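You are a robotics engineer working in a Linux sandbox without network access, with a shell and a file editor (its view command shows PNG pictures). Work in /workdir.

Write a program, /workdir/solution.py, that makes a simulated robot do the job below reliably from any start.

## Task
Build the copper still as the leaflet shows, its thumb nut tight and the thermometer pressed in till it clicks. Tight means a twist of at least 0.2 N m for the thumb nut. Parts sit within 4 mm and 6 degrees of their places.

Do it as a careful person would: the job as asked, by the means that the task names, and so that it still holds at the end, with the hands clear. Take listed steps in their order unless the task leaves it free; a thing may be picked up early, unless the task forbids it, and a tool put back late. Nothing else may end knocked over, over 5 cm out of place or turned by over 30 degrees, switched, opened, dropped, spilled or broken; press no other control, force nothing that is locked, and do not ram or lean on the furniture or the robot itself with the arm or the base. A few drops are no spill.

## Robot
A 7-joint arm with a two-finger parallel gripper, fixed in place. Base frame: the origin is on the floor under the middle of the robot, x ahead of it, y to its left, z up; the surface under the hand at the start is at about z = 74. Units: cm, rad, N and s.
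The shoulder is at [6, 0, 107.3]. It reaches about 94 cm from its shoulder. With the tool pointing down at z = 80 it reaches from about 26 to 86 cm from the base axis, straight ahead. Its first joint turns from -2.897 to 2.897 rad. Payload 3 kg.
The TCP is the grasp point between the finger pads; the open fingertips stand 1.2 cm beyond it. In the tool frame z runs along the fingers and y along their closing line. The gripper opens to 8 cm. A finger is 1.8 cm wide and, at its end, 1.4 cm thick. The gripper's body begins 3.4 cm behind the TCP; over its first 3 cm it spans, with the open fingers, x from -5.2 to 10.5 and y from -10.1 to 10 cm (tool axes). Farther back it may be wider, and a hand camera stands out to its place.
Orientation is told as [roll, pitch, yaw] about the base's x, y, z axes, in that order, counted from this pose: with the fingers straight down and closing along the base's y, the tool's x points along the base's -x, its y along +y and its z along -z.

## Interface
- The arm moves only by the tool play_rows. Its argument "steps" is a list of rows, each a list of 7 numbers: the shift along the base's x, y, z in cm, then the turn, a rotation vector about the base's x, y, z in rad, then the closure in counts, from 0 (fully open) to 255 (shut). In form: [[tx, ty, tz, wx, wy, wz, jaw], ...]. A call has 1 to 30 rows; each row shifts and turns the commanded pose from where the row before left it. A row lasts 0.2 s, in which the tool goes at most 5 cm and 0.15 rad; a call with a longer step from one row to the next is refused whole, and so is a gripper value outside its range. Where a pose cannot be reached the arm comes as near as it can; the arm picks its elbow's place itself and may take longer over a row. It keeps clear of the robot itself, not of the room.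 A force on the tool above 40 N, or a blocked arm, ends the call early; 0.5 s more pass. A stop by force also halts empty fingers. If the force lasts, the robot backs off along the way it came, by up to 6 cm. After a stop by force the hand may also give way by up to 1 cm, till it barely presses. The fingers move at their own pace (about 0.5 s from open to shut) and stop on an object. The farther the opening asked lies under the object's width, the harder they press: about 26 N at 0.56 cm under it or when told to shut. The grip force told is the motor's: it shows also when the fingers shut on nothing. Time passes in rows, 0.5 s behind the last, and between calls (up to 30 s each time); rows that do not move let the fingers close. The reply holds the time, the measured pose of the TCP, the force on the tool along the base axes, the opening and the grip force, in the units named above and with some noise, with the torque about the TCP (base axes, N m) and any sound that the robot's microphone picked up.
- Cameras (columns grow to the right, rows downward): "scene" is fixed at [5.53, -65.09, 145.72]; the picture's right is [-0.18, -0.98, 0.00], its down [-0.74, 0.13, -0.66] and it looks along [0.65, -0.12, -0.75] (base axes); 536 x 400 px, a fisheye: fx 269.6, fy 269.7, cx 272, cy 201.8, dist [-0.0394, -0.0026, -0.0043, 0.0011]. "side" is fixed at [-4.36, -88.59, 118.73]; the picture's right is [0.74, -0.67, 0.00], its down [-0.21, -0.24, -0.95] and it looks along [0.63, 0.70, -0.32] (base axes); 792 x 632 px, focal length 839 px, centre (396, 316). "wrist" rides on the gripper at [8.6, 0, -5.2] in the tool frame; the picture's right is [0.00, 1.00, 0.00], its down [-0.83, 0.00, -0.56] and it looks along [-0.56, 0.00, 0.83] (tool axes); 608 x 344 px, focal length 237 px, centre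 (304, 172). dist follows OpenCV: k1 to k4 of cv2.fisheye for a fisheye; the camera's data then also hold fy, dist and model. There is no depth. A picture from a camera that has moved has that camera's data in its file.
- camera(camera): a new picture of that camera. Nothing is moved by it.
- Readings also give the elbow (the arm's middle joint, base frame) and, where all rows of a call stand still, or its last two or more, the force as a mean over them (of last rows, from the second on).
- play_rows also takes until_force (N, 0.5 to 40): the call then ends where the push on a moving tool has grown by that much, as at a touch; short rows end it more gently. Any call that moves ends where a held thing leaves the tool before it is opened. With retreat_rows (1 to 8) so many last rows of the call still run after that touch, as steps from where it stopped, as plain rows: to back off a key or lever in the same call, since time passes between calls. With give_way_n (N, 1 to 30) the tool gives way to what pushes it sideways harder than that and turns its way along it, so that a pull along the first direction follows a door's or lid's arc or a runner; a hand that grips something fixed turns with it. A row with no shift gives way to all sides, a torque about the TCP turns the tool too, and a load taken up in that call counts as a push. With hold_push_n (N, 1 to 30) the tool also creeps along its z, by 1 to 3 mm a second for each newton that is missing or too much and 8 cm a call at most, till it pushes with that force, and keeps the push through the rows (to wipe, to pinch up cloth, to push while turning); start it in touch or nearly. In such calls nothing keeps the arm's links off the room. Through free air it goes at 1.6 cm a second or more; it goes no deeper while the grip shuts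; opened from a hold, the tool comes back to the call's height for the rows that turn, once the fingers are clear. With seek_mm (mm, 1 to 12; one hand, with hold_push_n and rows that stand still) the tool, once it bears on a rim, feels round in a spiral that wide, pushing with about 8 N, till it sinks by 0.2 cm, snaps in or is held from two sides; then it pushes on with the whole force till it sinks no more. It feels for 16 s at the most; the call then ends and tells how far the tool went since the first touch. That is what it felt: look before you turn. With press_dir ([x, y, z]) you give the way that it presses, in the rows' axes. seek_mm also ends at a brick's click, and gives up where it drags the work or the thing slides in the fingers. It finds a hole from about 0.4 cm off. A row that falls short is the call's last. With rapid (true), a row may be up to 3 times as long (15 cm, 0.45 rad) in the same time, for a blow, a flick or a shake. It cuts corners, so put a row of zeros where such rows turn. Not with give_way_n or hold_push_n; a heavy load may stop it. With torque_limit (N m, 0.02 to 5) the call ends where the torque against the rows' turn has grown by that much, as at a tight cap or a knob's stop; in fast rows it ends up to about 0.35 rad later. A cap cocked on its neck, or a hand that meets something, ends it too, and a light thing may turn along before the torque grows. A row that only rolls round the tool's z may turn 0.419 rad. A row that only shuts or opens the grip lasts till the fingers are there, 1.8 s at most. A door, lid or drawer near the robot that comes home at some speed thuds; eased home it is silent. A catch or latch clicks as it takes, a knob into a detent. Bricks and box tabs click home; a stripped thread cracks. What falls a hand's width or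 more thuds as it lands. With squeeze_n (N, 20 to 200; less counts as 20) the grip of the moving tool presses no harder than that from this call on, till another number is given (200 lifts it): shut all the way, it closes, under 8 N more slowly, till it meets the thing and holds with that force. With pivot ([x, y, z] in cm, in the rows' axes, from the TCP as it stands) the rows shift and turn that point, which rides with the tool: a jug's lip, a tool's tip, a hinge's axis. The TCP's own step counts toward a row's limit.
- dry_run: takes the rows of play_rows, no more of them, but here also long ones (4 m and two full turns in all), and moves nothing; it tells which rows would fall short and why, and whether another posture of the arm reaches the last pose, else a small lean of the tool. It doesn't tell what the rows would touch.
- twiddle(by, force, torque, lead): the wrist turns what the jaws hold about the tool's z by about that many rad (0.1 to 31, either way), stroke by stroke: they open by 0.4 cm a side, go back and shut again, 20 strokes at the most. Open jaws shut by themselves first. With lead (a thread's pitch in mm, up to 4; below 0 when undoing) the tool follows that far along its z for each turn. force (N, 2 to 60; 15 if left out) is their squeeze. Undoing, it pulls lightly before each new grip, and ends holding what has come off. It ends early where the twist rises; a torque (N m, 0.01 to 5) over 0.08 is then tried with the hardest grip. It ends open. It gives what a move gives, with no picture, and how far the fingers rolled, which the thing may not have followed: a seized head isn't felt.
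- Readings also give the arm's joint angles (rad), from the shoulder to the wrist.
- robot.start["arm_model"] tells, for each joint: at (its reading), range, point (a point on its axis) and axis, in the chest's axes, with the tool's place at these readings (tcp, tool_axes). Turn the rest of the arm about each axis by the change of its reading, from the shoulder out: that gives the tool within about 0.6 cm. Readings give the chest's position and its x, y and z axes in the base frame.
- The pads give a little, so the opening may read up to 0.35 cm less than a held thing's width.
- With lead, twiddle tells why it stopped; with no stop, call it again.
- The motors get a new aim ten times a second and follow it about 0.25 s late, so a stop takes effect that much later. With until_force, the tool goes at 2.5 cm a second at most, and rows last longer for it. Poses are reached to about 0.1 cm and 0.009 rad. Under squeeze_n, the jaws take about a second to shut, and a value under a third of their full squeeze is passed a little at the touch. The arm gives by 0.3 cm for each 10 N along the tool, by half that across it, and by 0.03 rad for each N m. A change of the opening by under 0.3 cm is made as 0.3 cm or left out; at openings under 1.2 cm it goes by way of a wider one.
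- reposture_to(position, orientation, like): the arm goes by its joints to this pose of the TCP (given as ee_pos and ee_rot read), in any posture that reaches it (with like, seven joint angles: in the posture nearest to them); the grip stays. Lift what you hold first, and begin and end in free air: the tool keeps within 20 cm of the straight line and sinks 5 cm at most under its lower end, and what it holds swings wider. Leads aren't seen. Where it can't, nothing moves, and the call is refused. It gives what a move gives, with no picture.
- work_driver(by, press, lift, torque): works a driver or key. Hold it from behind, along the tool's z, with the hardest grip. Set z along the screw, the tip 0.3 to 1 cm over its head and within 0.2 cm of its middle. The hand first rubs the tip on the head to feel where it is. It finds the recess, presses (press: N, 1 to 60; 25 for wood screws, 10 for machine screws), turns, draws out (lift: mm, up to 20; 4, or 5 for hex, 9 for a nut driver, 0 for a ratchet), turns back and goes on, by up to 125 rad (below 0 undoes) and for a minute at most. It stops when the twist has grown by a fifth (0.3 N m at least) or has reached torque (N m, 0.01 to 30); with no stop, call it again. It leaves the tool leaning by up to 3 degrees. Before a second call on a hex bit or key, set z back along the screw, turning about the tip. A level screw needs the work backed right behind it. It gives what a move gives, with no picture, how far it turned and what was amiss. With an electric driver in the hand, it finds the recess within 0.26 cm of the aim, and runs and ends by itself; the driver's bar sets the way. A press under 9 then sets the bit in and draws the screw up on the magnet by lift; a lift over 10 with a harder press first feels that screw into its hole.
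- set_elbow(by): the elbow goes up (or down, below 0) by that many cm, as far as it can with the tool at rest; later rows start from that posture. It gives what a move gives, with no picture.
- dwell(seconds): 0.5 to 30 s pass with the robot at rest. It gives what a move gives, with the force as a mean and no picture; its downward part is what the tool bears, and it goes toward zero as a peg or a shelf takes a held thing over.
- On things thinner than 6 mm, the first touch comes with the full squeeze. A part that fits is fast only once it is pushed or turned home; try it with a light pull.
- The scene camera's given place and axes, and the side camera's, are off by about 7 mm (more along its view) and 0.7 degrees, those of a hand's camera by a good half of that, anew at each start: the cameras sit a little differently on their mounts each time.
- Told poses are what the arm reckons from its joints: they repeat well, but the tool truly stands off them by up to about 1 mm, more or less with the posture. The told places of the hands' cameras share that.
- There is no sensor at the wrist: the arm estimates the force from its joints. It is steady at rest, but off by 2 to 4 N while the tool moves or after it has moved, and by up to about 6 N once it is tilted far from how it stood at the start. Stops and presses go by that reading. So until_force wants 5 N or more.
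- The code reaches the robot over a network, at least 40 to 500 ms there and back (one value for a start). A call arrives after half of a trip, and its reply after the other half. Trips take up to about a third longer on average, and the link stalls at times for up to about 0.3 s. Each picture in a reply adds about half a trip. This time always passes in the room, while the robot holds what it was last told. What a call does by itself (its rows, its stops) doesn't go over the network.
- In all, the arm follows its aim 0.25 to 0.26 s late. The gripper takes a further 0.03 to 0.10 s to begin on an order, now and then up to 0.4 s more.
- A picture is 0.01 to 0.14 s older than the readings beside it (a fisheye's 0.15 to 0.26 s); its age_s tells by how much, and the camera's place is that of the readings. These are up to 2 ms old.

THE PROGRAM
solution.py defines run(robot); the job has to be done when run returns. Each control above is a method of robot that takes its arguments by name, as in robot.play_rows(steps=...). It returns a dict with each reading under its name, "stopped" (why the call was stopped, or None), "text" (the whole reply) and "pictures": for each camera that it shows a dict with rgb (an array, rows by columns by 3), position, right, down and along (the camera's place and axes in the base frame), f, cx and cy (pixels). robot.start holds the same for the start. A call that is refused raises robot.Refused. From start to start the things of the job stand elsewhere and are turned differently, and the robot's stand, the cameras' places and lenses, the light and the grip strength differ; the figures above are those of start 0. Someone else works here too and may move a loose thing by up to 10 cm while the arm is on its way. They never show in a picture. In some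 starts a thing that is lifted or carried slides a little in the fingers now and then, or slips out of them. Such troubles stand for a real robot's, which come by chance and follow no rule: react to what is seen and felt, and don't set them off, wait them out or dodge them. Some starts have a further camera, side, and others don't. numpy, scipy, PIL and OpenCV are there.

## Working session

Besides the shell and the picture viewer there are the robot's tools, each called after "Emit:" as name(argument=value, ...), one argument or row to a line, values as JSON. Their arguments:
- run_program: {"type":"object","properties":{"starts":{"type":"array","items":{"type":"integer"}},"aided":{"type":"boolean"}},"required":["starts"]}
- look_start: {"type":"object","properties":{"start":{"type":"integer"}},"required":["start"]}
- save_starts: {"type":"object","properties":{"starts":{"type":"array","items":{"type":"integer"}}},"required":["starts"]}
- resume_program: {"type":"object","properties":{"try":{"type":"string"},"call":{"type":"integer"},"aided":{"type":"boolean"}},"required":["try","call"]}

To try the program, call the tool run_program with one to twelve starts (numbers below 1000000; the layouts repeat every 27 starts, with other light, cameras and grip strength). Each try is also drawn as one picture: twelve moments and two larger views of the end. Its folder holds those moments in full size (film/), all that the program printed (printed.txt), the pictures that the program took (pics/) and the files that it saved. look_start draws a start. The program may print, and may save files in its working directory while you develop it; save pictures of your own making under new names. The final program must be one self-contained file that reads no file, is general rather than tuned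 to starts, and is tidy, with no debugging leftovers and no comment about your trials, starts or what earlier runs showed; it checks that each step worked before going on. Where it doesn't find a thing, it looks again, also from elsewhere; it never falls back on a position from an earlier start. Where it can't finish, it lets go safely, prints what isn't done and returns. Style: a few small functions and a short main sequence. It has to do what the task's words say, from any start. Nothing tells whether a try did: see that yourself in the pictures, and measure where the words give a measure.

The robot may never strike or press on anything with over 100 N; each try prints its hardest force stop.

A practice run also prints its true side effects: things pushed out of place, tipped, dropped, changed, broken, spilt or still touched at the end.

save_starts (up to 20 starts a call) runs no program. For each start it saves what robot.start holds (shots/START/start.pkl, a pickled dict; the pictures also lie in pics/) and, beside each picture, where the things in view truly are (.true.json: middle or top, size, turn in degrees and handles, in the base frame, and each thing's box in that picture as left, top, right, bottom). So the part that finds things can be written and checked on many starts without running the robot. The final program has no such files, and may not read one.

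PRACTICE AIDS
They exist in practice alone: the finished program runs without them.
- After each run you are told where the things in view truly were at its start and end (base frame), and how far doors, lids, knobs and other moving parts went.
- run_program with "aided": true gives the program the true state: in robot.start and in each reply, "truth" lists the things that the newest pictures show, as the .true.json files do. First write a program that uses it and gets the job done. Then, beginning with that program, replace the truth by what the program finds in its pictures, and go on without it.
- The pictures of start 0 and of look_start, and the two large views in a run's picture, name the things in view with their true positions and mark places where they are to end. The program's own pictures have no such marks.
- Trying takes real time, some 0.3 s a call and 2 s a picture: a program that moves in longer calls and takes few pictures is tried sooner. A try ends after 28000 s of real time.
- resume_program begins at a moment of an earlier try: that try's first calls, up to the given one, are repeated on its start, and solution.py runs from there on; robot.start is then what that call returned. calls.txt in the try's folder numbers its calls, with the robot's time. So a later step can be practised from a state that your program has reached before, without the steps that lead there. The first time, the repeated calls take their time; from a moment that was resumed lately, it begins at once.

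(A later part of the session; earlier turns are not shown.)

```bash
cd /workdir && cat src/d_plan.py src/e_arm.py
```

```text
# ------------------------------------------------------------------ reach and room

SHOULDER = np.array([6.0, 0.0, 107.3])
DOWN = pose(turn=np.diag([-1.0, 1.0, -1.0]))
EYE = np.array([8.6, 0.0, -5.2])
UPPER_ARM, FOREARM, FULL_STRETCH = 32.66, 39.28, 71.1
ROOMY = 4.0
BODY = np.float32([[[-2.3, 0, -5], [2.3, 10.2, -3.4]], [[-3.1, 0, -10.7], [3.1, 10.2, -5]],
                   [[-5.2, 0, -9], [0, 4, -4.4]], [[6.8, 0, -8.7], [10.8, 1.6, -4.3]],
                   [[0, 0, -10.7], [7, 0.9, -6.5]], [[-8, 0, -15], [4.5, 8, -10.7]]])


def fingers(opening):
    """Boxes round one finger, in the tool's axes. Like BODY they stand for both sides of the hand."""
    return np.float32([[[-0.9, 0, -0.6], [0.9, 1.4, 1.2]], [[-1, 0, -2], [1, 2.1, -0.6]],
                       [[-1.1, 0, -3.4], [1.1, 2.8, -2]]]) + np.float32([0, opening / 2, 0])


def box_distance(boxes, points):
    x, y, z = points[..., 0], np.abs(points[..., 1]), points[..., 2]
    squares = [sum(np.square(value - np.clip(value, low, high)) for value, low, high in zip((x, y, z), *box))
               for box in boxes]
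    return np.sqrt(np.min(squares, 0))


def box_points(boxes, spacing=np.inf):
    """Points on the faces of the boxes, or just their corners."""
    points = []
    for low, high in boxes:
        block = grid(*(np.linspace(a, b, int((b - a) / spacing) + 2) for a, b in zip(low, high)))
        points.append(block[np.any(np.isclose(block, low) | np.isclose(block, high), 1)])
    return np.vstack([np.vstack(points) * [1, side, 1] for side in (1, -1)])


def angle_about(axis, a, b):
    return np.arctan2(np.sum(np.cross(a, b) * axis, -1), np.sum(a * b, -1))


class Posture:
    """How the arm stands, elbow up, for an array of tool poses."""

    def __init__(self, tools):
        ahead = tools[:, :3, 2]
        self.hub = tools[:, :3, 3] - 20.7 * ahead
        self.across = unit(np.cross(UP, self.hub - SHOULDER))
        for _ in range(4):
            out = unit(np.cross(ahead, self.across))
            self.wrist = self.hub - 8.8 * out
            span = self.wrist - SHOULDER
            self.stretch = length = np.linalg.norm(span, axis=1)
            bearing, rise = np.arctan2(span[:, 1], span[:, 0]), np.arcsin(span[:, 2] / length)
            upper, fore = (np.arccos(np.clip((a * a + length ** 2 - b * b) / (2 * a * length), -1, 1))
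                           for a, b in ((UPPER_ARM, FOREARM), (FOREARM, UPPER_ARM)))
            lift, dip = rise + upper, rise - fore - 0.212
            forward = np.cos(dip)[:, None] * heading(bearing) + np.sin(dip)[:, None] * UP
            side, hinge = heading(bearing + np.pi / 2), np.cross(forward, ahead)
            self.across = unit(hinge * np.sign(np.sum(hinge * side, 1))[:, None] + 0.15 * side)
        self.elbow = SHOULDER + UPPER_ARM * (np.cos(lift)[:, None] * heading(bearing) + np.sin(lift)[:, None] * UP)
        roll = angle_about(ahead, out, -tools[:, :3, 0])
        self.joints = np.stack([bearing, 1.315 - lift, 0 * lift, lift + 0.255 - dip,
                                angle_about(forward, side, self.across), angle_about(self.across, forward, ahead),
                                wrapped(roll + 0.785) - 0.785], 1)
        self.reachable = ((length < FULL_STRETCH) & (length > 24) & (self.joints[:, 5] > -0.45)
                          & (np.abs(self.joints[:, 6] + 0.785) < 2.6))

    def balls(self):
        """The middles of balls, 7 cm in radius, that enclose the arm behind the hand."""
        forearm = [self.wrist + share * (self.elbow - self.wrist) for share in (0.2, 0.4, 0.6)]
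        return np.stack([self.hub, self.wrist - 4.5 * self.across, self.wrist + 4.5 * self.across, *forearm], 1)


def inside_room(points, places):
    """The height of points over the table, or their distance from a wall where that is less."""
    local = carry(inverse(places["base"]), points) if "base" in places else 0 * points
    return np.minimum(points[..., 2] - TABLE, np.minimum(WALLS[0] + local[..., 0], WALLS[1] - local[..., 1]))


def gaps(tools, opening, places):
    """Free room by tool pose and by thing (table and wall last), for the fingers and for the rest of the arm."""
    result = np.full((len(tools), len(places) + 1, 2), ROOMY)
    turns, origins, balls = np.float32(tools[:, :3, :3]), np.float32(tools[:, None, :3, 3]), Posture(tools).balls()
    for mover, boxes in enumerate((fingers(opening), BODY)):
        result[:, -1, mover] = inside_room(carry_all(tools, box_points(boxes)), places).min(1, initial=ROOMY)
        for k, (name, place) in enumerate(places.items()):
            shape = KIT[name].shape
            middles = ((np.float32(carry(place, shape.middle)) - origins) @ turns)[:, 0]
            near = (box_distance(boxes, middles) < shape.radius + ROOMY) & (result[:, :, mover].min(1) > 0)
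            if near.any():
                cloud = np.float32(carry(place, shape.cloud))
                cloud = cloud[cKDTree(origins[near, 0]).query(cloud)[0] < (10, 22)[mover]]
                result[near, k, mover] = box_distance(boxes, (cloud - origins[near]) @ turns[near]).min(1, initial=ROOMY)
    arm = [KIT[name].shape.distance(carry(inverse(place), balls)) for name, place in places.items()]
    result[..., 1] = np.minimum(result[..., 1], np.stack([*arm, inside_room(balls, places)], 1).min(2) - 7)
    return result


def burden(tools, opening, places, cost=0.0, limit=np.inf):
    """Adds to a cost what it takes to work at each tool pose, coming from behind and leaving upward.
    It is infinite where that cannot be done, or not under the limit."""
    posture, lean = Posture(tools), np.pi - tilt_of(tools)
    cost = cost + 4 * lean ** 2 + 0.1 * posture.joints[:, 6] ** 2 + posture.joints[:, 4] ** 2
    cost = np.where(posture.reachable, cost + np.exp(posture.stretch - FULL_STRETCH), np.inf)
    for up, back, things in [(0, 0, {})] + [(*step, places) for step in ((0, 0), (0, 4), (4, 0), (0, 8), (9, 0))]:
        alive = cost < limit
        if alive.any():
            room = gaps(pose(up * UP) @ tools[alive] @ pose(-back * UP), opening, things)
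            crowding = 2 * np.exp(-room[..., 0] / 0.4) + 4 * np.exp(-room[..., 1] / 0.8) - 0.027
            cost[alive] += np.where((room < [0.03, 0.3]).any((1, 2)), np.inf, bool(things) * crowding.sum(1))
    return np.where(cost < limit, cost, np.inf)


def without(places, *names):
    return {name: place for name, place in places.items() if name not in names}


# ------------------------------------------------------------------ ways through the air

def polar(tool):
    """A tool pose as bearing, radius and height about the shoulder, spin against the bearing, and lean."""
    x, y = tool[:2, 3] - SHOULDER[:2]
    level = (tool @ DOWN)[:3, :3]
    bearing, yaw = np.arctan2(y, x), 2 * np.arctan2(*Rotation.from_matrix(level).as_quat()[2:])
    lean = rotvec(rot(-yaw * UP) @ level)
    return np.array([bearing, np.hypot(x, y), tool[2, 3], wrapped(yaw - bearing - 0.785) + 0.785, *lean[:2]])


def from_polar(rows):
    bearing, radius, height, spin, roll, pitch = np.transpose(rows)[..., None]
    positions = SHOULDER * [1, 1, 0] + radius * heading(bearing[:, 0]) + height * UP
    return poses(positions, (bearing + spin) * UP) @ poses(0, np.c_[roll, pitch, 0 * roll]) @ DOWN


def rough_room(tools, points, places):
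    """For each tool pose, to about a cm, how far the arm and the points that ride with it are from all things."""
    cloud = np.vstack([carry(place, KIT[name].shape.cloud) for name, place in places.items()])
    low, high = np.float32([cloud.min(0) - 11, cloud.max(0) + 11])
    empty = np.ones(np.int32(high - low) + 2, bool)
    empty[tuple(np.int32(cloud - low + 0.5).T)] = False
    field, corners = np.float32(ndimage.distance_transform_edt(empty)), points[ConvexHull(points).vertices]

    def room(spots, outermost):
        cells = np.int32(np.clip(spots, low, high) - (low - 0.5))
        return np.minimum(field[cells[..., 0], cells[..., 1], cells[..., 2]].min(1),
                          inside_room(outermost, places).min(1) + 0.8)

    balls = Posture(tools).balls()
    hand = in_blocks(lambda block: room(carry_all(block, points), carry_all(block, corners)), tools, 300)
    return np.minimum(hand, room(balls, balls) - 6.5)


def route(start, goal, opening, places, load=None):
    """The best chain of tool poses from start to goal, or None. A load (points in the tool's axes) is carried low and
    round things; an empty hand goes high. Straight above both ends the way is taken to be free."""
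    a, b = polar(start), polar(goal)
    change = np.abs(b - a)
    count = int(max(np.hypot(change[0] * max(a[1], b[1]), change[1]) / 3,
                    np.hypot(change[0] + change[3], np.linalg.norm(change[4:])) / 0.16)) + 2
    cells = grid(np.arange(count), np.arange(-6, 5), np.arange(int((TABLE - a[2]) / 2.5), max(int((128 - a[2]) / 2.5), 1)))
    rows = a + cells[:, :1] / (count - 1) * (b - a)
    rows[:, 1], rows[:, 2] = rows[:, 1] + 3 * cells[:, 1], a[2] + 2.5 * cells[:, 2]
    tools = from_polar(rows)
    hand = np.vstack([box_points(fingers(opening), 1.8), box_points(BODY), thinned(box_points(BODY, 2), 2)])
    room = rough_room(tools, hand if load is None else np.vstack([hand, load]), places)
    ends = [(cells[:, 0] == k) & (cells[:, 1] == 0) & (rows[:, 2] > z - 0.01) & (rows[:, 2] < z + 10.1)
            for k, z in ((0, a[2]), (count - 1, b[2]))]
    if load is None:
        pace = 1 + 12 * np.exp((TABLE - rows[:, 2]) / 8)
    else:
        pace = 1 + 0.25 * np.abs(carry_all(tools, thinned(load, 2.5))[..., 2].min(1) - TABLE - 2)
    pace += 3 * np.exp(2 - room.clip(1)) + 50 * ~Posture(tools).reachable
    pairs = cKDTree(cells).query_pairs(1.8, output_type="ndarray")
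    pairs = pairs[((room > 1.7) | ends[0] | ends[1])[pairs].all(1)]
    corners = carry_all(tools, [[0, 0, 3], EYE, [0, 10, -5], [0, -10, -5]])
    length = np.linalg.norm(corners[pairs[:, 0]] - corners[pairs[:, 1]], axis=-1).max(1) + 0.1
    squeeze = np.maximum(length + 1.5 - room[pairs].sum(1), 0) * ~(ends[0][pairs].all(1) | ends[1][pairs].all(1))
    graph = coo_matrix((length * pace[pairs].mean(1) + 20 * squeeze ** 2, pairs.T), (len(cells),) * 2)
    before = csgraph.dijkstra(graph, False, ends[1].argmax(), True)[1]
    chain = [ends[0].argmax()]
    while before[chain[-1]] >= 0:
        chain.append(before[chain[-1]])
    return [*tools[chain[1:]], goal] if len(chain) > 1 else None


def viewpoints(point, distance, count, places):
    """Tool poses from which the camera sees a point, from sides far apart."""
    leans, spins = span(0.6, 0.3), np.arange(0, 6.2, np.pi / 4)
    angles = grid(leans, leans, spins)
    tools = poses(point, angles * [1, 1, 0]) @ poses(0, angles * UP) @ DOWN @ pose(-distance * UP)
    eyes, cost, chosen = carry_all(tools, [EYE])[:, 0], burden(tools, 8, places), []
    for name, place in places.items():
        shape, back = KIT[name].shape, inverse(place)
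        if shape.distance(carry(back, point)) > 0.3:
            cost += 8 * shape.hides(carry(back, eyes), carry(back, point))
    while len(chosen) < count and np.isfinite(cost).any():
        chosen.append(cost.argmin())
        cost += 8 * np.exp(-np.sum((unit(eyes - point) - unit(eyes[chosen[-1]] - point)) ** 2, 1) / 0.25)
    return sorted(tools[chosen], key=lambda tool: polar(tool)[3])


# ------------------------------------------------------------------ choice of grasps

@dataclass
class Grasp:
    """A tool pose in a part's axes, with the part's width there."""
    cost: float
    tool: np.ndarray
    width: float

    @property
    def opening(self):
        return min(8.0, self.width + 1.2)

    def fits(self, shape):
        """Whether the open hand gets there past the part itself, and both pads then bear on it."""
        cloud = carry(inverse(self.tool), shape.cloud)
        pads = carry(self.tool, grid([-0.6, 0, 0.6], np.array([-1, 1]) * (self.width / 2 - 0.2), [-0.3, 0.3, 0.85]))
        return (shape.distance(pads).reshape(3, 2, 3).min((0, 2)).max() < 0.03 and box_distance(BODY, cloud).min() > 0.5
                and all(box_distance(fingers(self.opening), cloud + back * UP).min() > 0.15 for back in (0, 1.5, 3)))


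@cache
def grasps(name):
    """The ways to hold a part, the cheapest first."""
    part, found = KIT[name], []
    for x, y, z, width, turn, cost in part.grips:
        pitches = np.radians(span(176 if part.round else 56, 8))
        flips = [0] if part.round and not y else [0, np.pi]
        manners = [(0, shallow) for shallow in (0, 0.5, 1)]
        if name == "neck" and z == 4.4:
            manners = [(roll, 0) for roll in np.radians(span(40, 8))] + [(1.64, 0.6), (-1.64, 0.6)]
        for pitch, flip, (roll, shallow) in product(pitches, flips, manners):
            higher, lean = 0.9 * abs(np.sin(pitch)) + 1.2 * (np.cos(pitch) - 1), np.hypot(pitch, roll)
            tool = pose((x, y, z), (turn + flip) * UP) @ pose(turn=(roll, 0, 0)) @ pose(higher * UP, (0, pitch, 0))
            found.append(Grasp(cost + 3 * lean ** 2 + lean + 2 * shallow, tool @ pose(shallow * UP) @ DOWN, width))
    return sorted((grasp for grasp in found if grasp.fits(part.shape)), key=lambda grasp: grasp.cost)


def spun(name, place):
    """The poses that are all the same to a part. Of a round part's, one has its y level."""
    level = np.arctan2(place[2, 1], place[2, 0]) * (tilt_of(place) > 0.1)
    spins = level + np.radians(np.arange(0, 360, 15)) if KIT[name].round else np.zeros(1)
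    return place @ poses(0, spins[:, None] * UP)


@dataclass
class Goal:
    """Poses at any of which a part may be put, with a cost for each, and how deep it goes in there."""
    frames: np.ndarray
    costs: np.ndarray
    depth: float = 0.0


def plan(name, goal, places):
    """The cheapest way to take a part to a goal: its cost, the grasp and the part's pose to apply it to."""
    best, starts, others = (np.inf, None, None), spun(name, places[name]), without(places, name)
    for grasp in grasps(name):
        if grasp.cost + goal.costs.min() >= best[0]:
            break
        there = burden(starts @ grasp.tool, grasp.opening, others, grasp.cost, best[0] - goal.costs.min())
        if np.isfinite(there).any():
            both = burden(goal.frames @ grasp.tool, grasp.opening, others, there.min() + goal.costs, best[0])
            if both.min() < best[0]:
                best = (both.min(), grasp, starts[there.argmin()])
    return best


def seat_of(name, places):
    """Where a part belongs. Round parts take the base's turn; the neck spans the head and the coil."""
    part, yaw = KIT[name], yaw_of(places["base"])
    if name == "neck" and "coil" in places and "head" in places:
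        head, coil = places["head"][:3, 3], places["coil"][:3, 3]
        return pose([*(head + coil)[:2] / 2, head[2] + part.seat[2]], np.arctan2(*(coil - head)[1::-1]) * UP)
    return pose(carry(places[part.on], part.seat), yaw * UP)


def seating(name, places):
    frames = spun(name, seat_of(name, places))
    return Goal(frames, np.zeros(len(frames)), KIT[name].depth)


def free_spots(name, places, area):
    """A few spots within an area of the table that are far from all things, handy, and near the part."""
    spots = grid(*(np.arange(low, high, 2.0) for low, high in zip(area.min_bound, area.max_bound)))
    spots = spots[area.find_simplex(spots) >= 0]
    clouds = [carry(place, KIT[other].shape.cloud)[:, :2] for other, place in without(places, name).items()]
    room = cKDTree(np.vstack(clouds)).query(spots)[0] - KIT[name].shape.radius
    cost = (6 * np.exp(-room / 4) + ((np.linalg.norm(spots - SHOULDER[:2], axis=1) - 48) / 12) ** 2
            + 0.03 * np.linalg.norm(spots - places[name][:2, 3], axis=1))
    for _ in range(3):
        best = cost.argmin()
        yield np.array([*spots[best], TABLE]), cost[best] + 100 * (room[best] < 0.5)
        cost[np.linalg.norm(spots - spots[best], axis=1) < 8] = np.inf


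def parking(name, places, area):
    """Ways to set a part down for a better grasp: as upright as can be, and else with its top away from the robot."""
    part, frames, costs = KIT[name], [], []
    ways = resting(name, np.radians(SET_DOWN.get(name, [0, 12, 24, 36, 60, 90, 105])), 12)
    if part.round:
        ways = np.concatenate([ways @ pose(turn=turn * UP) for turn in (np.pi / 2, -np.pi / 2)])
    askew = np.abs(wrapped(yaw_of(ways) - yaw_of(places["base"]))) * (tilt_of(ways) < 0.1) * (not part.round)
    for spot, cost in free_spots(name, places, area):
        frames.append(pose(spot) @ ways)
        costs.append(cost + askew + tilt_of(ways) * (15 - 3 * ways[:, :2, 2] @ unit(spot - SHOULDER)[:2]))
    if name == "jacket" and "board" in places:
        frames.append(spun(name, places["board"] @ pose(ON_BOARD[name])))
        costs.append(np.zeros(len(frames[-1])))
    return Goal(np.concatenate(frames), np.concatenate(costs), part.depth * (name == "jacket"))


def way_on(name, places, area):
    """The next goal for a part: its seat, else a spot where it can be taken anew; None if it is hemmed in."""
    seat = seating(name, places)
    if plan(name, seat, places)[1]:
        return seat
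    spot = parking(name, places, area)
    if plan(name, seat, {**places, name: seat.frames[0]})[1] and plan(name, spot, places)[1]:
        return spot
    return None


def handy(name, places):
    """Whether a part can be taken without much ado."""
    starts, others = spun(name, places[name]), without(places, name)
    return any(burden(starts @ grasp.tool, grasp.opening, others, grasp.cost, 13).min() < 13 for grasp in grasps(name))


def next_move(name, places, area):
    """Which part to move where, so as to get on with this one: one that it would wall off, the part
    itself, or a neighbour that is in its way."""
    later = [other for other in STEPS[STEPS.index(name) + 1:] if other in places]
    built = without(places, name, *later)
    for other in later:
        now = {**built, other: places[other]}
        if not handy(other, {**now, name: seat_of(name, places)}) and handy(other, now):
            if plan(other, parking(other, places, area), places)[1]:
                return other, parking(other, places, area)
    goal = way_on(name, places, area)
    if goal:
        return name, goal
    ends = np.array([places[name][:3, 3], seat_of(name, places)[:3, 3]])
    for other in sorted(later, key=lambda other: np.linalg.norm(places[other][:3, 3] - ends, axis=1).min()):
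        if way_on(name, without(places, other), area) and plan(other, parking(other, places, area), places)[1]:
            return other, parking(other, places, area)
    return None, None


# ------------------------------------------------------------------ the arm

class Trouble(Exception):
    """A step went wrong; it may be tried again after a new look."""


class Arm:
    def __init__(self, robot):
        self.robot, self.jaw, self.heard = robot, 0, ""
        self.note(robot.start)

    def note(self, reply):
        self.reply, self.width = reply, reply["gripper_width"]
        self.tool = pose(reply["ee_pos"], Rotation.from_euler("xyz", reply["ee_rot"]).as_matrix()) @ DOWN
        self.heard += str(reply.get("heard") or "")
        return reply

    def play(self, steps, **options):
        """Plays shifts and turns; False if something stopped them."""
        for first in range(0, len(steps), 30):
            rows = [[*map(float, step), self.jaw] for step in steps[first:first + 30]]
            if self.note(self.robot.play_rows(steps=rows, **options))["stopped"]:
                return False
        return True

    def follow(self, path, stride=3.5, swing=0.14, **options):
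        """Goes through the tool poses in rows of at most a stride (cm) and a swing (rad)."""
        steps = []
        for a, b in zip([self.tool, *path], path):
            step = np.r_[b[:3, 3] - a[:3, 3], rotvec(b[:3, :3] @ a[:3, :3].T)]
            count = int(max(np.linalg.norm(step[:3]) / stride, np.linalg.norm(step[3:]) / swing)) + 1
            steps += [step / count] * count
        return self.play(steps, **options)

    def move(self, goal, stride=3.5, **options):
        return self.follow([goal], stride, **options)

    def rise(self, height):
        return self.move(shifted(self.tool, height * UP), 1.5)

    def settle(self, goal):
        """Goes to a pose near by and takes out what is left of the error."""
        for _ in range(3):
            if apart(goal, self.tool) > 0.05:
                self.move(goal, 1.0, swing=0.05)

    def open(self, opening):
        self.jaw = int(np.clip(round(255 * (1 - opening / 8)), 0, 255))
        self.play([np.zeros(6)])

    def repose(self, goal):
        """Rises clear of everything and goes by the joints to a pose up there, into the posture with the elbow up."""
        over = polar(self.tool)
        over[1:3] = np.clip(over[1], 35, 66), goal[2, 3]
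        self.follow([shifted(self.tool, max(92 - self.tool[2, 3], 0) * UP), from_polar([over])[0]], 4.5)
        turn = Rotation.from_matrix((goal @ DOWN)[:3, :3]).as_euler("xyz")
        self.note(self.robot.reposture_to(position=goal[:3, 3].tolist(), orientation=turn.tolist(),
                                          like=Posture(goal[None]).joints[0].tolist()))
```

```bash
cd /workdir && cat src/f_bench.py src/g_job.py
```

```text
# ------------------------------------------------------------------ keeping track of things

@dataclass
class Load:
    """A held part: its pose in the tool's axes, and what corrects the camera's reading of that pose."""
    name: str
    pose: np.ndarray
    width: float
    correction: np.ndarray


class Bench:
    """The arm with its camera, and what is known of where things are."""

    def __init__(self, robot):
        self.arm, self.optics, self.area, self.load = Arm(robot), None, None, None
        self.places, self.lost, self.secured = {}, {}, set()

    def look(self):
        self.arm.play([np.zeros(6)])
        picture = self.arm.robot.camera(camera="wrist")["pictures"]["wrist"]
        self.optics = self.optics or Optics(np.percentile(picture["rgb"], 70, (0, 1)), np.zeros(6))
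        return View(picture, self.arm.tool, self.arm.width, self.optics)

    def look_from(self, tools, places=None):
        views = []
        for tool in tools:
            self.travel(tool, places, exact=False)
            views.append(self.look())
        return views

    def straighten(self):
        bearing, radius = polar(self.arm.tool)[:2]
        self.arm.repose(from_polar([[bearing, np.clip(radius, 40, 60), 116, 0, 0, 0]])[0])

    def travel(self, goal, places=None, exact=True):
        arm, load = self.arm, self.load
        if apart(goal, arm.tool) > 1.5:
            if not load and abs(arm.reply["joint angles"][2]) > 0.7:
                self.straighten()
            points = carry(load.pose, thinned(KIT[load.name].shape.cloud, 1)) if load else None
            path = route(arm.tool, goal, arm.width, places or self.places, points)
            if path is None:
                raise Trouble("there is no free way")
            if not arm.follow(path, 3.2 if load else 4.6):
                raise Trouble(arm.reply["stopped"])
        if exact:
            arm.settle(goal)
            if apart(goal, arm.tool) > 0.4:
                raise Trouble("the arm does not get there")

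    def lose(self, name, near=None):
        place = self.places.pop(name, None)
        self.lost[name] = place if near is None else near
        self.secured.discard(name)

    def record(self, name, place):
        """Notes a part's pose; on its seat a part is level and at the height of the seat."""
        self.places[name] = place
        self.lost.pop(name, None)
        if seated(name, self.places):
            seat, middle = seat_of(name, self.places), KIT[name].shape.middle
            level = pose(turn=yaw_of(seat if KIT[name].round else place) * UP)
            self.places[name] = shifted(level, [*(carry(place, middle) - carry(level, middle))[:2], seat[2, 3]])

    def review(self, views):
        """Notes, as to be looked for, the things that these pictures do not show at their places."""
        for name, place in without(self.places, "leaflet").items():
            shape, others = KIT[name].shape, without(self.places, name)
            near = [view for view in views if np.linalg.norm(carry(place, shape.middle) - view.camera[:3, 3]) < 42]
            strength, length = support(name, place, near, others)
            if length > 4 * shape.radius + 4 and strength < 0.3:
                if support(name, fit(name, place, near, others, FREE / 3), near, others)[0] < 0.4:
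                    self.lost[name] = place


def seated(name, places):
    part = KIT[name]
    if name not in places or part.on not in places:
        return False
    error = inverse(seat_of(name, places)) @ places[name]
    x, y, z = carry(error, part.shape.middle) - part.shape.middle
    turn = tilt_of(error) if part.round else np.linalg.norm(rotvec(error[:3, :3]))
    height, lean = SEAT_PLAY.get(name, (0.35, 0.09))
    return np.hypot(x, y) < 0.5 and -0.5 < z < height and turn < lean


def find_base(bench):
    """Looks round from above until the still's base shows."""
    bearing = polar(bench.arm.tool)[0]
    for radius, turn in product((40, 55), (0, -0.6, -1.2, 0.6, 1.2)):
        bench.arm.repose(from_polar([[np.clip(bearing + turn, -2.7, 2.7), radius, 112, 0, 0, 0.15]])[0])
        view = bench.look()
        frames = candidates("base", resting("base", [0]), [view], {}, view.tool[:3, 3], 55, 1.0)
        strength, place = best_fit("base", frames, [view], {}, np.diag([1, 1, .5, 0, 0, .05]))
        if strength > 0.7:
            return pose([*place[:2, 3], TABLE], yaw_of(place) * UP)
    raise Trouble("the base of the still was not found")


def survey(bench, aside=0.0):
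    """Pictures of the whole table."""
    middle = wrapped(yaw_of(bench.places["base"]) + np.pi / 2) + aside
    rows = [(middle + turn, 34, 111, 0, 0, 0.2) for turn in (-0.66, 0, 0.66)]
    return bench.look_from(from_polar(rows + [(middle + turn, 58, 111, 0, 0, 0.1) for turn in (0.55, 0, -0.55)]))


def calibrate(bench, views):
    """Fits the base's pose and the camera's true seat together, to pictures of the base from all sides."""
    base = bench.places["base"]
    bearing, radius = polar(base @ DOWN)[:2]
    rows = [(bearing, radius, 93, spin, 0, 0) for spin in (-1.5, -0.1, 1.3, 2.8)]
    rows += [(bearing, radius - 10, 93, 0, 0, -0.3), (bearing, radius + 8, 95, 0, 0, 0.45)]
    views = views + bench.look_from(from_polar(rows))
    bench.places["base"] = fit("base", base, views, {}, LEVEL, np.geomspace(2.5, 0.15, 24), MOUNT)
    if support("base", bench.places["base"], views, {})[0] < 0.6:
        raise Trouble("the pictures of the base do not agree")


def search(name, views, places, centre, reach, tilts):
    """Support and pose of the best match for a thing: in its holder, on its seat, or on the table round a centre.
    Of matches that are about as good, the more likely is taken."""
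    if name in ON_BOARD and "board" in places:
        strength, place = refine(name, places["board"] @ pose(ON_BOARD[name]), views, places, 1.0)
        if strength > 0.62:
            return strength, place
    ways = resting(name, tilts if name != "leaflet" else [LEAFLET_SLOPE])
    if name == "leaflet":
        ways = ways[np.abs(wrapped(yaw_of(ways) - yaw_of(places["base"]))) < 0.5]
    frames = candidates(name, ways, views, places, centre, reach, 0.5 if KIT[name].round else 1.0)
    groups = [(0.06, frames[tilt_of(frames) < 0.1]), (0, frames[tilt_of(frames) >= 0.1])]
    if KIT[name].on in places:
        groups.append((0.06, round_seat(name, seat_of(name, places))))
    slack = None if KIT[name].on else LEVEL
    found = [(favour, *best_fit(name, group, views, places, slack)) for favour, group in groups if len(group)]
    best = max(found, key=lambda entry: entry[1] + entry[0] * (entry[1] > 0.55), default=(0, 0, None))[1:]
    if best[0] and not KIT[name].round:
        flipped = turned(best[1], np.pi * UP, carry(best[1], KIT[name].shape.middle))
        best = max(best, *(refine(name, way, views, places, 1.6) for way in (best[1], flipped)), key=itemgetter(0))
    return best


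def round_seat(name, seat):
    """Poses in which a part may stand on its seat, home or not."""
    heights, leans = np.arange(0, KIT[name].depth + 0.5, 0.3) / 0.5, span(3, 1.5)
    return nearby(name, seat, FREE, span(0.3, 0.3), span(0.3, 0.3), heights, leans, leans, [0])


def take_stock(bench):
    bench.places["base"] = find_base(bench)
    views = survey(bench)
    calibrate(bench, views)
    centre = carry(bench.places["base"], [0, 5, 0])
    for name in sorted(without(KIT, "base"), key=lambda name: -len(KIT[name].shape.cloud)):
        strength, place = search(name, views, bench.places, centre, 62, [0])
        bench.lost[name] = None
        if strength > 0.5:
            bench.record(name, place)
    bench.area = Delaunay([place[:2, 3] for place in bench.places.values()])


def close_views(bench, name, place, count):
    """Pictures from near by of where a thing seems to be."""
    shape = KIT[name].shape
    point = carry(place, shape.middle)
    point[2] += 0.6 * (carry(place, shape.cloud)[:, 2].max() - point[2])
    places = {**bench.places, name: place}
    return bench.look_from(viewpoints(point, 9 + shape.radius, count, places), places)


def about(name, place, views, others):
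    """Support and pose of a thing that is at about this place, or on its seat."""
    frames = [nearby(name, place, FREE, *[span(0.6, 0.3)] * 3, *[span(1.5, 1.5)] * 3)]
    if KIT[name].on in others:
        frames.append(round_seat(name, seat_of(name, others)))
    return best_fit(name, np.concatenate(frames), views, others)


def sightings(bench, name):
    """Likely poses of a lost thing: where it was last, then from a look round there and from looks over the table."""
    last, tilts = bench.lost[name], steady_tilts(name) if KIT[name].on else [0]
    if name in bench.places:
        yield last
        if name != "base":
            bench.lose(name)
    for aside in ([None] if last is not None else []) + [0.15, -0.2]:
        if aside is None:
            centre, reach = last[:3, 3] * [1, 1, 0] + (TABLE + 3) * UP, 24
            views = bench.look_from(viewpoints(centre, 24, 3, bench.places))
        else:
            centre, reach, views = carry(bench.places["base"], [0, 5, 0]), 62, survey(bench, aside)
        bench.review(views)
        strength, place = search(name, views, without(bench.places, name), centre, reach, tilts)
        if strength > 0.35:
            yield place
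        if aside and KIT[name].on:
            tilts = np.radians(np.arange(0, 181 if KIT[name].round else 360, 15))


def locate(bench, name):
    """Finds a lost thing, and makes sure of it from near by."""
    for rough in sightings(bench, name):
        views, others = close_views(bench, name, rough, 3), without(bench.places, name)
        centre, tilts = carry(rough, KIT[name].shape.middle), steady_tilts(name) if KIT[name].on else [0]
        found = [search(name, views, others, centre, 4, tilts), about(name, rough, views, others)]
        strength, place = found[int(found[1][0] > found[0][0] + 0.06)]
        if strength > (0.57 if KIT[name].on else 0.45):
            return bench.record(name, place)
    raise Trouble(f"the {name} was not found")


# ------------------------------------------------------------------ handling

def line_up(bench, name, goal):
    """Brings the open hand before a part and makes sure of the part's pose; gives the grasp and the tool's pose."""
    for looks in range(4):
        _, grasp, start = plan(name, goal, bench.places)
        if grasp is None:
            raise Trouble(f"the {name} cannot be reached")
        before = start @ grasp.tool @ pose(-6 * UP)
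        there = looks == 3 or looks and apart(before, bench.arm.tool) < 1.5
        bench.arm.open(grasp.opening)
        bench.travel(before)
        if there:
            return grasp, start @ grasp.tool
        view = bench.look()
        strength, place = refine(name, bench.places[name], [view], without(bench.places, name))
        if strength < 0.45:
            bench.lose(name)
        else:
            bench.places[name] = place
        doubted = set(bench.lost) - {name}
        bench.review([view])
        if set(bench.lost) - doubted:
            raise Trouble("not everything is where it was")


def take(bench, name, goal):
    """Grasps a part and lifts it."""
    arm = bench.arm
    grasp, tool = line_up(bench, name, goal)
    arm.move(tool, 0.5, until_force=9)
    if apart(tool, arm.tool) > 0.5:
        bench.lose(name)
        raise Trouble(f"the hand met something on its way to the {name}")
    arm.settle(tool)
    arm.open(0)
    bench.lose(name)
    if abs(arm.width - grasp.width) > 0.45:
        raise Trouble(f"the grip on the {name} is {arm.width} cm wide")
    held = shifted(inverse(grasp.tool), carry(inverse(arm.tool), tool[:3, 3]) * [1, 0, 1])
    seen = fit(name, arm.tool @ held, [bench.look()], bench.places, np.diag([.3, .3, .3, 0, 0, 0]), (.4, .3, .2, .15))
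    bench.load = Load(name, held, arm.width, inverse(seen) @ arm.tool @ held)
    del bench.lost[name]
    if not arm.rise(3):
        raise Trouble(arm.reply["stopped"])


def has_slid(bench):
    """Looks at the held part and notes how it now sits between the fingers."""
    load, view = bench.load, bench.look()
    if bench.arm.width < load.width - 0.6:
        raise Trouble(f"the {load.name} slipped out")
    strength, seen = in_hand(load.name, load.pose @ inverse(load.correction), view, bench.places)
    slid = strength > 0.4 and apart(seen @ load.correction, load.pose, 4) > 0.18
    if slid:
        load.pose = seen @ load.correction
    return slid


def hover(bench, goal):
    """Carries the held part to just above a goal; gives the tool's pose for the part to be there."""
    load = bench.load
    for _ in range(4):
        tools = goal.frames @ inverse(load.pose)
        nearness = [0.05 * min(apart(tool, bench.arm.tool), 20) for tool in tools]
        cost = burden(tools, load.width + 0.9, bench.places, goal.costs + nearness)
        if np.isinf(cost).all():
            raise Trouble(f"the {load.name} cannot be put there as it is held")
        bench.travel(shifted(tools[cost.argmin()], (goal.depth + 2) * UP))
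        if not has_slid(bench):
            break
    return goal.frames[cost.argmin()] @ inverse(load.pose)


def set_in(bench, goal):
    """Lowers the held part till it bears. Where it stops too high, it is tried a little to each side."""
    arm, name = bench.arm, bench.load.name
    for offset in FEELING if goal.depth else FEELING[:1]:
        tool = shifted(hover(bench, goal), offset)
        arm.settle(shifted(tool, (goal.depth + 0.7) * UP))
        arm.heard = ""
        arm.move(shifted(tool, -0.6 * UP), 0.15, until_force=12 if name == "thermometer" and goal.depth else 6)
        if arm.width < bench.load.width - 0.6:
            raise Trouble(f"the {name} slipped out")
        if arm.tool[2, 3] - tool[2, 3] < KIT[name].proud or not goal.depth:
            return
        arm.move(shifted(tool, (goal.depth + 2) * UP), 1.0)
    raise Trouble(f"the {name} does not go in")


def clings(bench, load, view):
    """Whether the picture shows a part that was let go hanging on a finger, rather than at its place."""
    name, others, slack = load.name, without(bench.places, load.name), FREE / 3
    shifts = [pose([0, side * (view.opening - load.width) / 2, 0]) for side in (1, -1)]
    guesses = [bench.places[name], *(view.tool @ shift @ load.pose for shift in shifts)]
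    stays, *hangs = (support(name, fit(name, guess, [view], others, slack), [view], others)[0] for guess in guesses)
    return max(hangs) > max(0.55, stays + 0.1)


def let_go(bench):
    """Opens the hand, backs off, and looks at how the part stands. One that clings to a pad is rocked loose."""
    arm, load, tool = bench.arm, bench.load, bench.arm.tool
    others = dict(bench.places)
    bench.places[load.name], bench.load = tool @ load.pose, None
    for rock in (0, 0.45, -0.45, 0.3, -0.3):
        rocked = tool @ pose(turn=(0, rock, 0))
        arm.open(load.width + 1)
        if rock and gaps(rocked[None], arm.width, others).min() > 0.2:
            arm.move(rocked, swing=0.05, until_force=8)
            arm.move(tool, swing=0.05)
        arm.move(tool @ pose(-3 * UP), 0.75)
        view = bench.look()
        if not clings(bench, load, view):
            break
        arm.open(0)
        arm.move(tool, 0.2, until_force=6)
    arm.move(tool @ pose(-8 * UP), 1.5)
    inspect(bench, load.name, [view])


def inspect(bench, name, views=()):
    views = [*views, *close_views(bench, name, bench.places[name], 2)]
    strength, place = about(name, bench.places[name], views, without(bench.places, name))
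    if strength > 0.45:
        bench.record(name, place)
    else:
        bench.lose(name)
    bench.review(views)


def press(arm):
    """Pushes down in small steps until a click is heard; whether it was."""
    for _ in range(30):
        if "snap" in arm.heard or arm.reply["contact_force"][2] > 34 or not arm.play([[0, 0, -0.1, 0, 0, 0]]):
            break
    return "snap" in arm.heard


def transfer(bench, name, goal):
    take(bench, name, goal)
    set_in(bench, goal)
    if name == "thermometer" and goal.depth and press(bench.arm):
        bench.secured.add(name)
    let_go(bench)


def press_thermometer(bench):
    """Presses the thermometer home with the shut fingertips."""
    arm = bench.arm
    tools = spun("thermometer", bench.places["thermometer"]) @ pose(4.2 * UP) @ DOWN
    tool = tools[burden(tools, 0, without(bench.places, "thermometer")).argmin()]
    arm.open(0)
    bench.travel(shifted(tool, 3 * UP))
    arm.heard = ""
    arm.move(shifted(tool, -0.5 * UP), 0.15, until_force=6)
    press(arm)
    height = arm.tool[2, 3] - tool[2, 3]
    arm.rise(8)
    arm.open(4)
    if "snap" in arm.heard or height < 0.2:
        bench.secured.add("thermometer")
    inspect(bench, "thermometer")


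def wrist_arc(tool, places):
    """Where to begin a clockwise stroke about this upright tool pose, and how far it can go."""
    turns = np.arange(-3.1, 3.2, 0.1)
    tools = from_polar([[*polar(tool)[:3], 0.785 - turn, 0, 0] for turn in turns])
    cost = burden(tools, 4.2, places)
    for steps in range(22, 3, -1):
        worst = np.lib.stride_tricks.sliding_window_view(cost, steps + 1).max(1)
        if worst.min() < 5 + (22 - steps):
            return tools[worst.argmin()], 0.1 * steps
    raise Trouble("there is no room to turn the nut")


def tighten_nut(bench):
    """Runs the nut down its stud, stroke by stroke, until the twist is reached."""
    arm, seat = bench.arm, seat_of("nut", bench.places)
    start, arc = wrist_arc(seat @ pose(1.7 * UP) @ DOWN, without(bench.places, "nut"))
    arm.open(4)
    bench.travel(shifted(start, 5 * UP))
    if not arm.move(shifted(start, 0.55 * UP), 0.5, until_force=9):
        raise Trouble("the hand met something on its way to the nut")
    for _ in range(int(90 / arc)):
        arm.move(shifted(start, max(arm.tool[2, 3] - start[2, 3], -0.1) * UP), swing=0.14)
        reply = arm.note(arm.robot.twiddle(by=arc, force=60, torque=NUT_TWIST, lead=1.0))
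        arm.jaw = round(255 * (1 - 4 / 8))
        if reply["stopped"]:
            break
    arm.open(4)
    arm.rise(8)
    inspect(bench, "nut")
    if "torque asked" not in str(reply["stopped"]):
        raise Trouble("the nut did not come tight")
    bench.secured.add("nut")
    inspect(bench, "bracket")


def recover(bench):
    """After trouble: sets down what is still held, and gets the hand clear."""
    arm, load = bench.arm, bench.load
    if load and arm.width > load.width - 0.6:
        try:
            arm.rise(2)
            set_in(bench, parking(load.name, {**bench.places, load.name: arm.tool @ load.pose}, bench.area))
            return let_go(bench)
        except Trouble:
            if bench.load and arm.width > load.width - 0.6:
                arm.move(shifted(arm.tool, (TABLE - arm.tool[2, 3]) * UP), 0.4, until_force=6)
    if bench.load:
        bench.lose(load.name, arm.tool @ load.pose)
    bench.load = None
    arm.open(min(8, max(arm.width + 1, 3)))
    if arm.tool[2, 3] < TABLE + 32:
        arm.move(arm.tool @ pose(-4 * UP), 1.5)
        arm.rise(4)


# ------------------------------------------------------------------ the job

SECURING = {"nut": tighten_nut, "thermometer": press_thermometer}


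def undone(bench):
    return [name for name in STEPS
            if not seated(name, bench.places) or name in SECURING and name not in bench.secured]


def advance(bench, name):
    """Does the next thing that is needed for a step of the leaflet."""
    if seated(name, bench.places):
        return SECURING[name](bench)
    mover, goal = next_move(name, bench.places, bench.area)
    if mover is None:
        raise Trouble(f"the {name} cannot be reached")
    transfer(bench, mover, goal)


def build(bench):
    tries = Counter()
    while undone(bench):
        missing = [name for name in bench.lost if tries["find", name] < 3 or name == undone(bench)[0]]
        task = ("find", missing[0]) if missing else ("fit", undone(bench)[0])
        tries[task] += 1
        if tries[task] > 10:
            return
        try:
            (locate if missing else advance)(bench, task[1])
        except (Trouble, bench.arm.robot.Refused) as trouble:
            print(f"While trying to {task[0]} the {task[1]}: {str(trouble).split(';')[0]}")
            recover(bench)


def run(robot):
    bench = Bench(robot)
    try:
        take_stock(bench)
        build(bench)
        bench.straighten()
    except (Trouble, robot.Refused) as trouble:
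        print("Giving up:", trouble)
    left = undone(bench)
    print("Not done: " + ", ".join(left) if left else "The still is built.")
```

```bash
cd /workdir && cat dev/trace.py dev/truth.py dev/mk.py dev/ev.py dev/logs.py dev/ed.py; ls runs | tail -30; df -h /workdir | tail -1
```

```text
# ---------------- development tracing
import pickle as _pickle, time as _time, traceback as _tb
np.set_printoptions(precision=2,suppress=True,linewidth=220)
_LOG=[];_TR={};_B=[None];_CALLS=[0];_F=open('trace.txt','w')
def say(*a): print('%4d %4.0fs %3.0fc'%(_CALLS[0],_B[0].arm.reply['clock'],_time.process_time()),*a,file=_F,flush=True)
class _Spy:
    def __init__(s,robot): s._r=robot; s.start=robot.start; s.Refused=robot.Refused
    def __getattr__(s,name):
        f=getattr(s._r,name)
        def call(**kw):
            if SABOTAGE: kw=SABOTAGE(s,name,kw)
            r=f(**kw); _CALLS[0]+=1
            if name=='camera':
                _TR.clear();_TR.update({NAMES.get(t['name'],t['name']):t for t in r.get('truth') or []})
            elif (r.get('stopped') and 'until_force' not in kw) or r.get('heard'): say('  [',name,str(r.get('stopped'))[:70],r.get('heard'),r['ee_pos'],']')
            return r
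        return call
SABOTAGE=None
def _err(n,F):
    t=_TR.get(n)
    if t is None or F is None: return ''
    return 'err %s tilt %.0f/%s'%(carry(F,KIT[n].shape.middle)-t['centre'],np.degrees(tilt_of(F)),t['tilt'])+('' if KIT[n].round else ' yaw %.0f/%s'%(np.degrees(yaw_of(F)),t['yaw']))
def _wrap(name,after,owner=None):
    f=getattr(owner,name) if owner else globals()[name]
    def g(*a,**k):
        r=f(*a,**k); after(r,*a,**k); return r
    if owner: setattr(owner,name,g)
    else: globals()[name]=g
def _look(v,b):
    import sys
    fr=sys._getframe(2);names=[]
    while fr and len(names)<5: names.append(fr.f_code.co_name);fr=fr.f_back
    _LOG.append(dict(call=_CALLS[0],by=[n for n in names if n not in('g','look_from')][:2],told=v.told,tool=v.tool,w=v.opening,f=v.focal,c=v.centre,truth=dict(_TR),places=dict(b.places),load=b.load and (b.load.name,b.load.pose),mount=b.optics.mount,white=b.optics.white))
def _init(r,b,robot): _B[0]=b
_wrap('__init__',_init,Bench);_wrap('look',_look,Bench)
_wrap('find_base',lambda r,b:say('base',r[:3,3],_err('base',r)))
_wrap('calibrate',lambda r,b,v:say('cal',b.optics.mount*[1,1,1,100,100,100],_err('base',b.places['base'])))
_wrap('search',lambda r,n,*a:say('search',n,'%.2f'%r[0],r[1] is not None and r[1][:3,3],r[1] is not None and '%.0f'%np.degrees(tilt_of(r[1])),_CALLS[0]>46 and _err(n,r[1])))
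_wrap('about',lambda r,n,p,v,o:say('about',n,'%.2f'%r[0],len(v),r[1] is not None and r[1][:3,3],_err(n,r[1]),KIT[n].on in o and r[1] is not None and 'seat %s'%(r[1][:3,3]-seat_of(n,o)[:3,3])))
_wrap('clings',lambda r,b,l,v:r and say('CLINGS',l.name))
_wrap('refine',lambda r,n,p,*a:say('refine',n,'%.2f'%r[0],r[1] is not None and r[1][:3,3]-p[:3,3],_err(n,r[1])))
_wrap('in_hand',lambda r,n,l,v,o:say('hand',n,'%.2f'%r[0],r[1][:3,3]-l[:3,3],'%.1f'%np.degrees(np.linalg.norm(rotvec(r[1][:3,:3]@l[:3,:3].T))),_err(n,v.tool@r[1]),'w',v.opening))
def _load(r,l,*a): say('held',l.name,'corr',l.correction[:3,3],_err(l.name,_B[0].arm.tool@l.pose),'w',l.width)
_wrap('__init__',_load,Load)
_wrap('has_slid',lambda r,b:say('  slid',r,_err(b.load.name,b.arm.tool@b.load.pose)))
_wrap('next_move',lambda r,n,*a:say('MOVE',n,'->',r[0],r[1] and ('seat' if r[1].costs.max()==0 else 'park')))
_wrap('line_up',lambda r,b,n,g:say('grasp',n,r[0].tool[:3,3],'lean %.0f'%np.degrees(np.arccos(-r[0].tool[2,2])),polar(r[1]),'dq',np.array(b.arm.reply['joint angles'])-Posture(b.arm.tool[None]).joints[0]))
_wrap('lose',lambda r,b,n,near=None:__import__('sys')._getframe(2).f_code.co_name!='take' and say('LOSE',n,__import__('sys')._getframe(2).f_code.co_name),Bench)
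_rv=Bench.review
def _review(b,views):
    a=set(b.lost);_rv(b,views)
    for n in set(b.lost)-a: say('DOUBT',n,_err(n,b.places[n]))
Bench.review=_review
_wrap('recover',lambda r,b:say('recovered'))
_wrap('straighten',lambda r,b:say('straighten'),Bench)
_wrap('wrist_arc',lambda r,*a:say('arc',polar(r[0])[3],r[1]))
_wrap('press',lambda r,arm:say('press',r,arm.reply['contact_force'],arm.tool[2,3]))
_H=[None]
_wrap('hover',lambda r,*a:_H.__setitem__(0,r))
def _mv(r,arm,goal,stride=3.5,**k):
    if stride==0.15 and _H[0] is not None: say('  down',not r,arm.tool[:3,3]-_H[0][:3,3],arm.reply['contact_force'])
_wrap('move',_mv,Arm)
_tinit=Trouble.__init__
def _ti(s,*a): _tinit(s,*a); say('TROUBLE',*[str(x)[:110] for x in a])
Trouble.__init__=_ti
_run=run
_print=print
def print(*a,**k):
    if 'file' in k or not str(a[0]).startswith('While'): _print(*a,**k)
def run(robot):
    try: _run(_Spy(robot))
    except Exception: say(_tb.format_exc()); print(_tb.format_exc()[-600:])
    finally:
        _pickle.dump(_LOG,open('log.pkl','wb'));say('END',undone(_B[0]))
NAMES={'still base':'base','parts board':'board','spirit burner':'burner','stove ring':'stove','boiler pot':'pot','seal ring':'seal','herb column':'column','lavender basket':'basket','onion head':'head','receiver bottle':'bottle','cooler bracket':'bracket','thumb nut':'nut','cooler jacket':'jacket','cooling coil':'coil','swan neck':'neck','thermometer':'thermometer'}
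def tpose(t):
    return pose([*t['centre'][:2],t['foot_top_z'][0]],[0,0,np.radians(t['yaw'])])
def tplaces(T):
    P={NAMES[t['name']]:tpose(t) for t in T if t['name'] in NAMES}
    if 'base' in P: P['leaflet']=P['base']@pose([-42.5,27,0.3],[np.radians(60),0,0])
    return P
import sys,glob
def mk(extra=()):
    files=sorted(glob.glob('/workdir/src/*.py'))+[f'/workdir/dev/{e}.py' for e in extra]
    open('/workdir/solution.py','w').write(''.join(open(f).read() for f in files))
if __name__=='__main__': mk(sys.argv[1:])
import sys,re,glob
import numpy as np
def events(run,width=150):
    L=open(f'/workdir/runs/{run}/trace.txt').read().splitlines();out=[];downs=0;cur=''
    for l in L:
        w=l.split()
        if len(w)<4: continue
        k=w[3];t=' '.join(w[3:]).replace('play_rows stopped in row','row').replace('stopped in row','row').replace('the force on the tool passed its limit at','FORCE')
        keep=k in('TROUBLE','DOUBT','LOSE','CLINGS','Traceback','SAB') or 'slid True' in t or 'FORCE' in t and k=='['
        if k=='MOVE': downs=0;cur=w[6];keep='park' in t or 'None' in t
        if k=='down':
            downs+=1
            if downs==2: keep=True;t='RETRY %s '%cur+prev
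            prev=t
        if k=='press': keep='False' in t
        if k=='about' and float(w[5])<0.6: keep=True
        if k=='END': keep=True
        if keep: out.append('%s %s %s'%(w[0],w[2] if k=='END' else '',re.sub(r'\(the .*?(None|$)','',t)[:width]))
    return out
if __name__=='__main__':
    for pat in sys.argv[1:]:
        for r in sorted(glob.glob(f'/workdir/runs/{pat}'),key=lambda r:int(r.split('start')[-1])):
            r=r.split('/')[-1];print('==',r);print('\n'.join(events(r,125)))
from base import *
import time,os
globals().update(load('a_geom.py','b_kit.py','c_view.py','d_plan.py','e_arm.py','f_bench.py','g_job.py','../dev/truth.py'))
from PIL import Image
np.set_printoptions(precision=2,suppress=True,linewidth=200)
def looks(run):
    L=pickle.load(open(f'runs/{run}/log.pkl','rb'))
    F=sorted(glob.glob(f'runs/{run}/pics/*_wrist.png'),key=lambda f:int(os.path.basename(f).split('_')[0]))[1:]
    if len(F)!=len(L): print('count',run,len(F),len(L))
    for l,f in zip(L,F): l['file']=f
    return L
def view(l):
    t=l['told']
    pic=dict(rgb=np.array(Image.open(l['file']).convert('RGB')),right=t[:3,0],down=t[:3,1],along=t[:3,2],position=t[:3,3],f=l['f'],cx=l['c'][0]+.5,cy=l['c'][1]+.5)
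    v=View(pic,l['tool'],l['w'],Optics(l['white'],l['mount']));v.l=l
    return v
def at(L,call): return view(min(L,key=lambda l:abs(l['call']-call)))
def draw(v,items,others={},size=450,Z=0,col=(0,255,0),dots=True):
    px=np.vstack([v.outline(v.edges(n,F,without(others,n)),F)[1] for n,F in items.items()])
    if len(px)==0: return np.zeros((10,10,3),np.uint8)
    c=(px.min(0)+px.max(0))/2
    Z=Z or size/((px.max(0)-px.min(0)).max()+40)
    M=np.array([[-Z,0,size/2+Z*c[0]],[0,-Z,size/2+Z*c[1]]])
    g=(255*(np.clip(v.image,0,255)/255.)**0.8).astype(np.uint8)
    im=cv2.warpAffine(np.ascontiguousarray(g[:,:,::-1]),M,(size,size),flags=cv2.INTER_CUBIC)
    if dots:
        for p in px@M[:,:2].T+M[:,2]: cv2.circle(im,(int(p[0]*16),int(p[1]*16)),20,col,-1,cv2.LINE_AA,4)
    return im
def sub(fn,a,b):
    fn='/workdir/'+fn;s=open(fn).read(); assert s.count(a)==1,(fn,a,s.count(a)); open(fn,'w').write(s.replace(a,b))
def fun(fn,name,new):
    """replace a top-level function"""
    import re
    fn='/workdir/'+fn;s=open(fn).read();i=s.index('def '+name+'(');m=re.search(r'\n\n\n',s[i:]);j=i+m.start() if m else len(s)-1
    open(fn,'w').write(s[:i]+new.strip('\n')+s[j:])
014_start24
014_start4
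014_start7
014_start8
014_start9
015_start0
015_start14
015_start19
015_start9
016_start13
016_start4
017_start1
017_start13
017_start4
017_start7
018_start13
019_start13
020_start13
022_start1
022_start10
022_start11
022_start17
022_start18
022_start2
022_start21
022_start22
022_start23
022_start3
022_start4
022_start5
/dev/vda        252G  3.3G   78G   5% /
```

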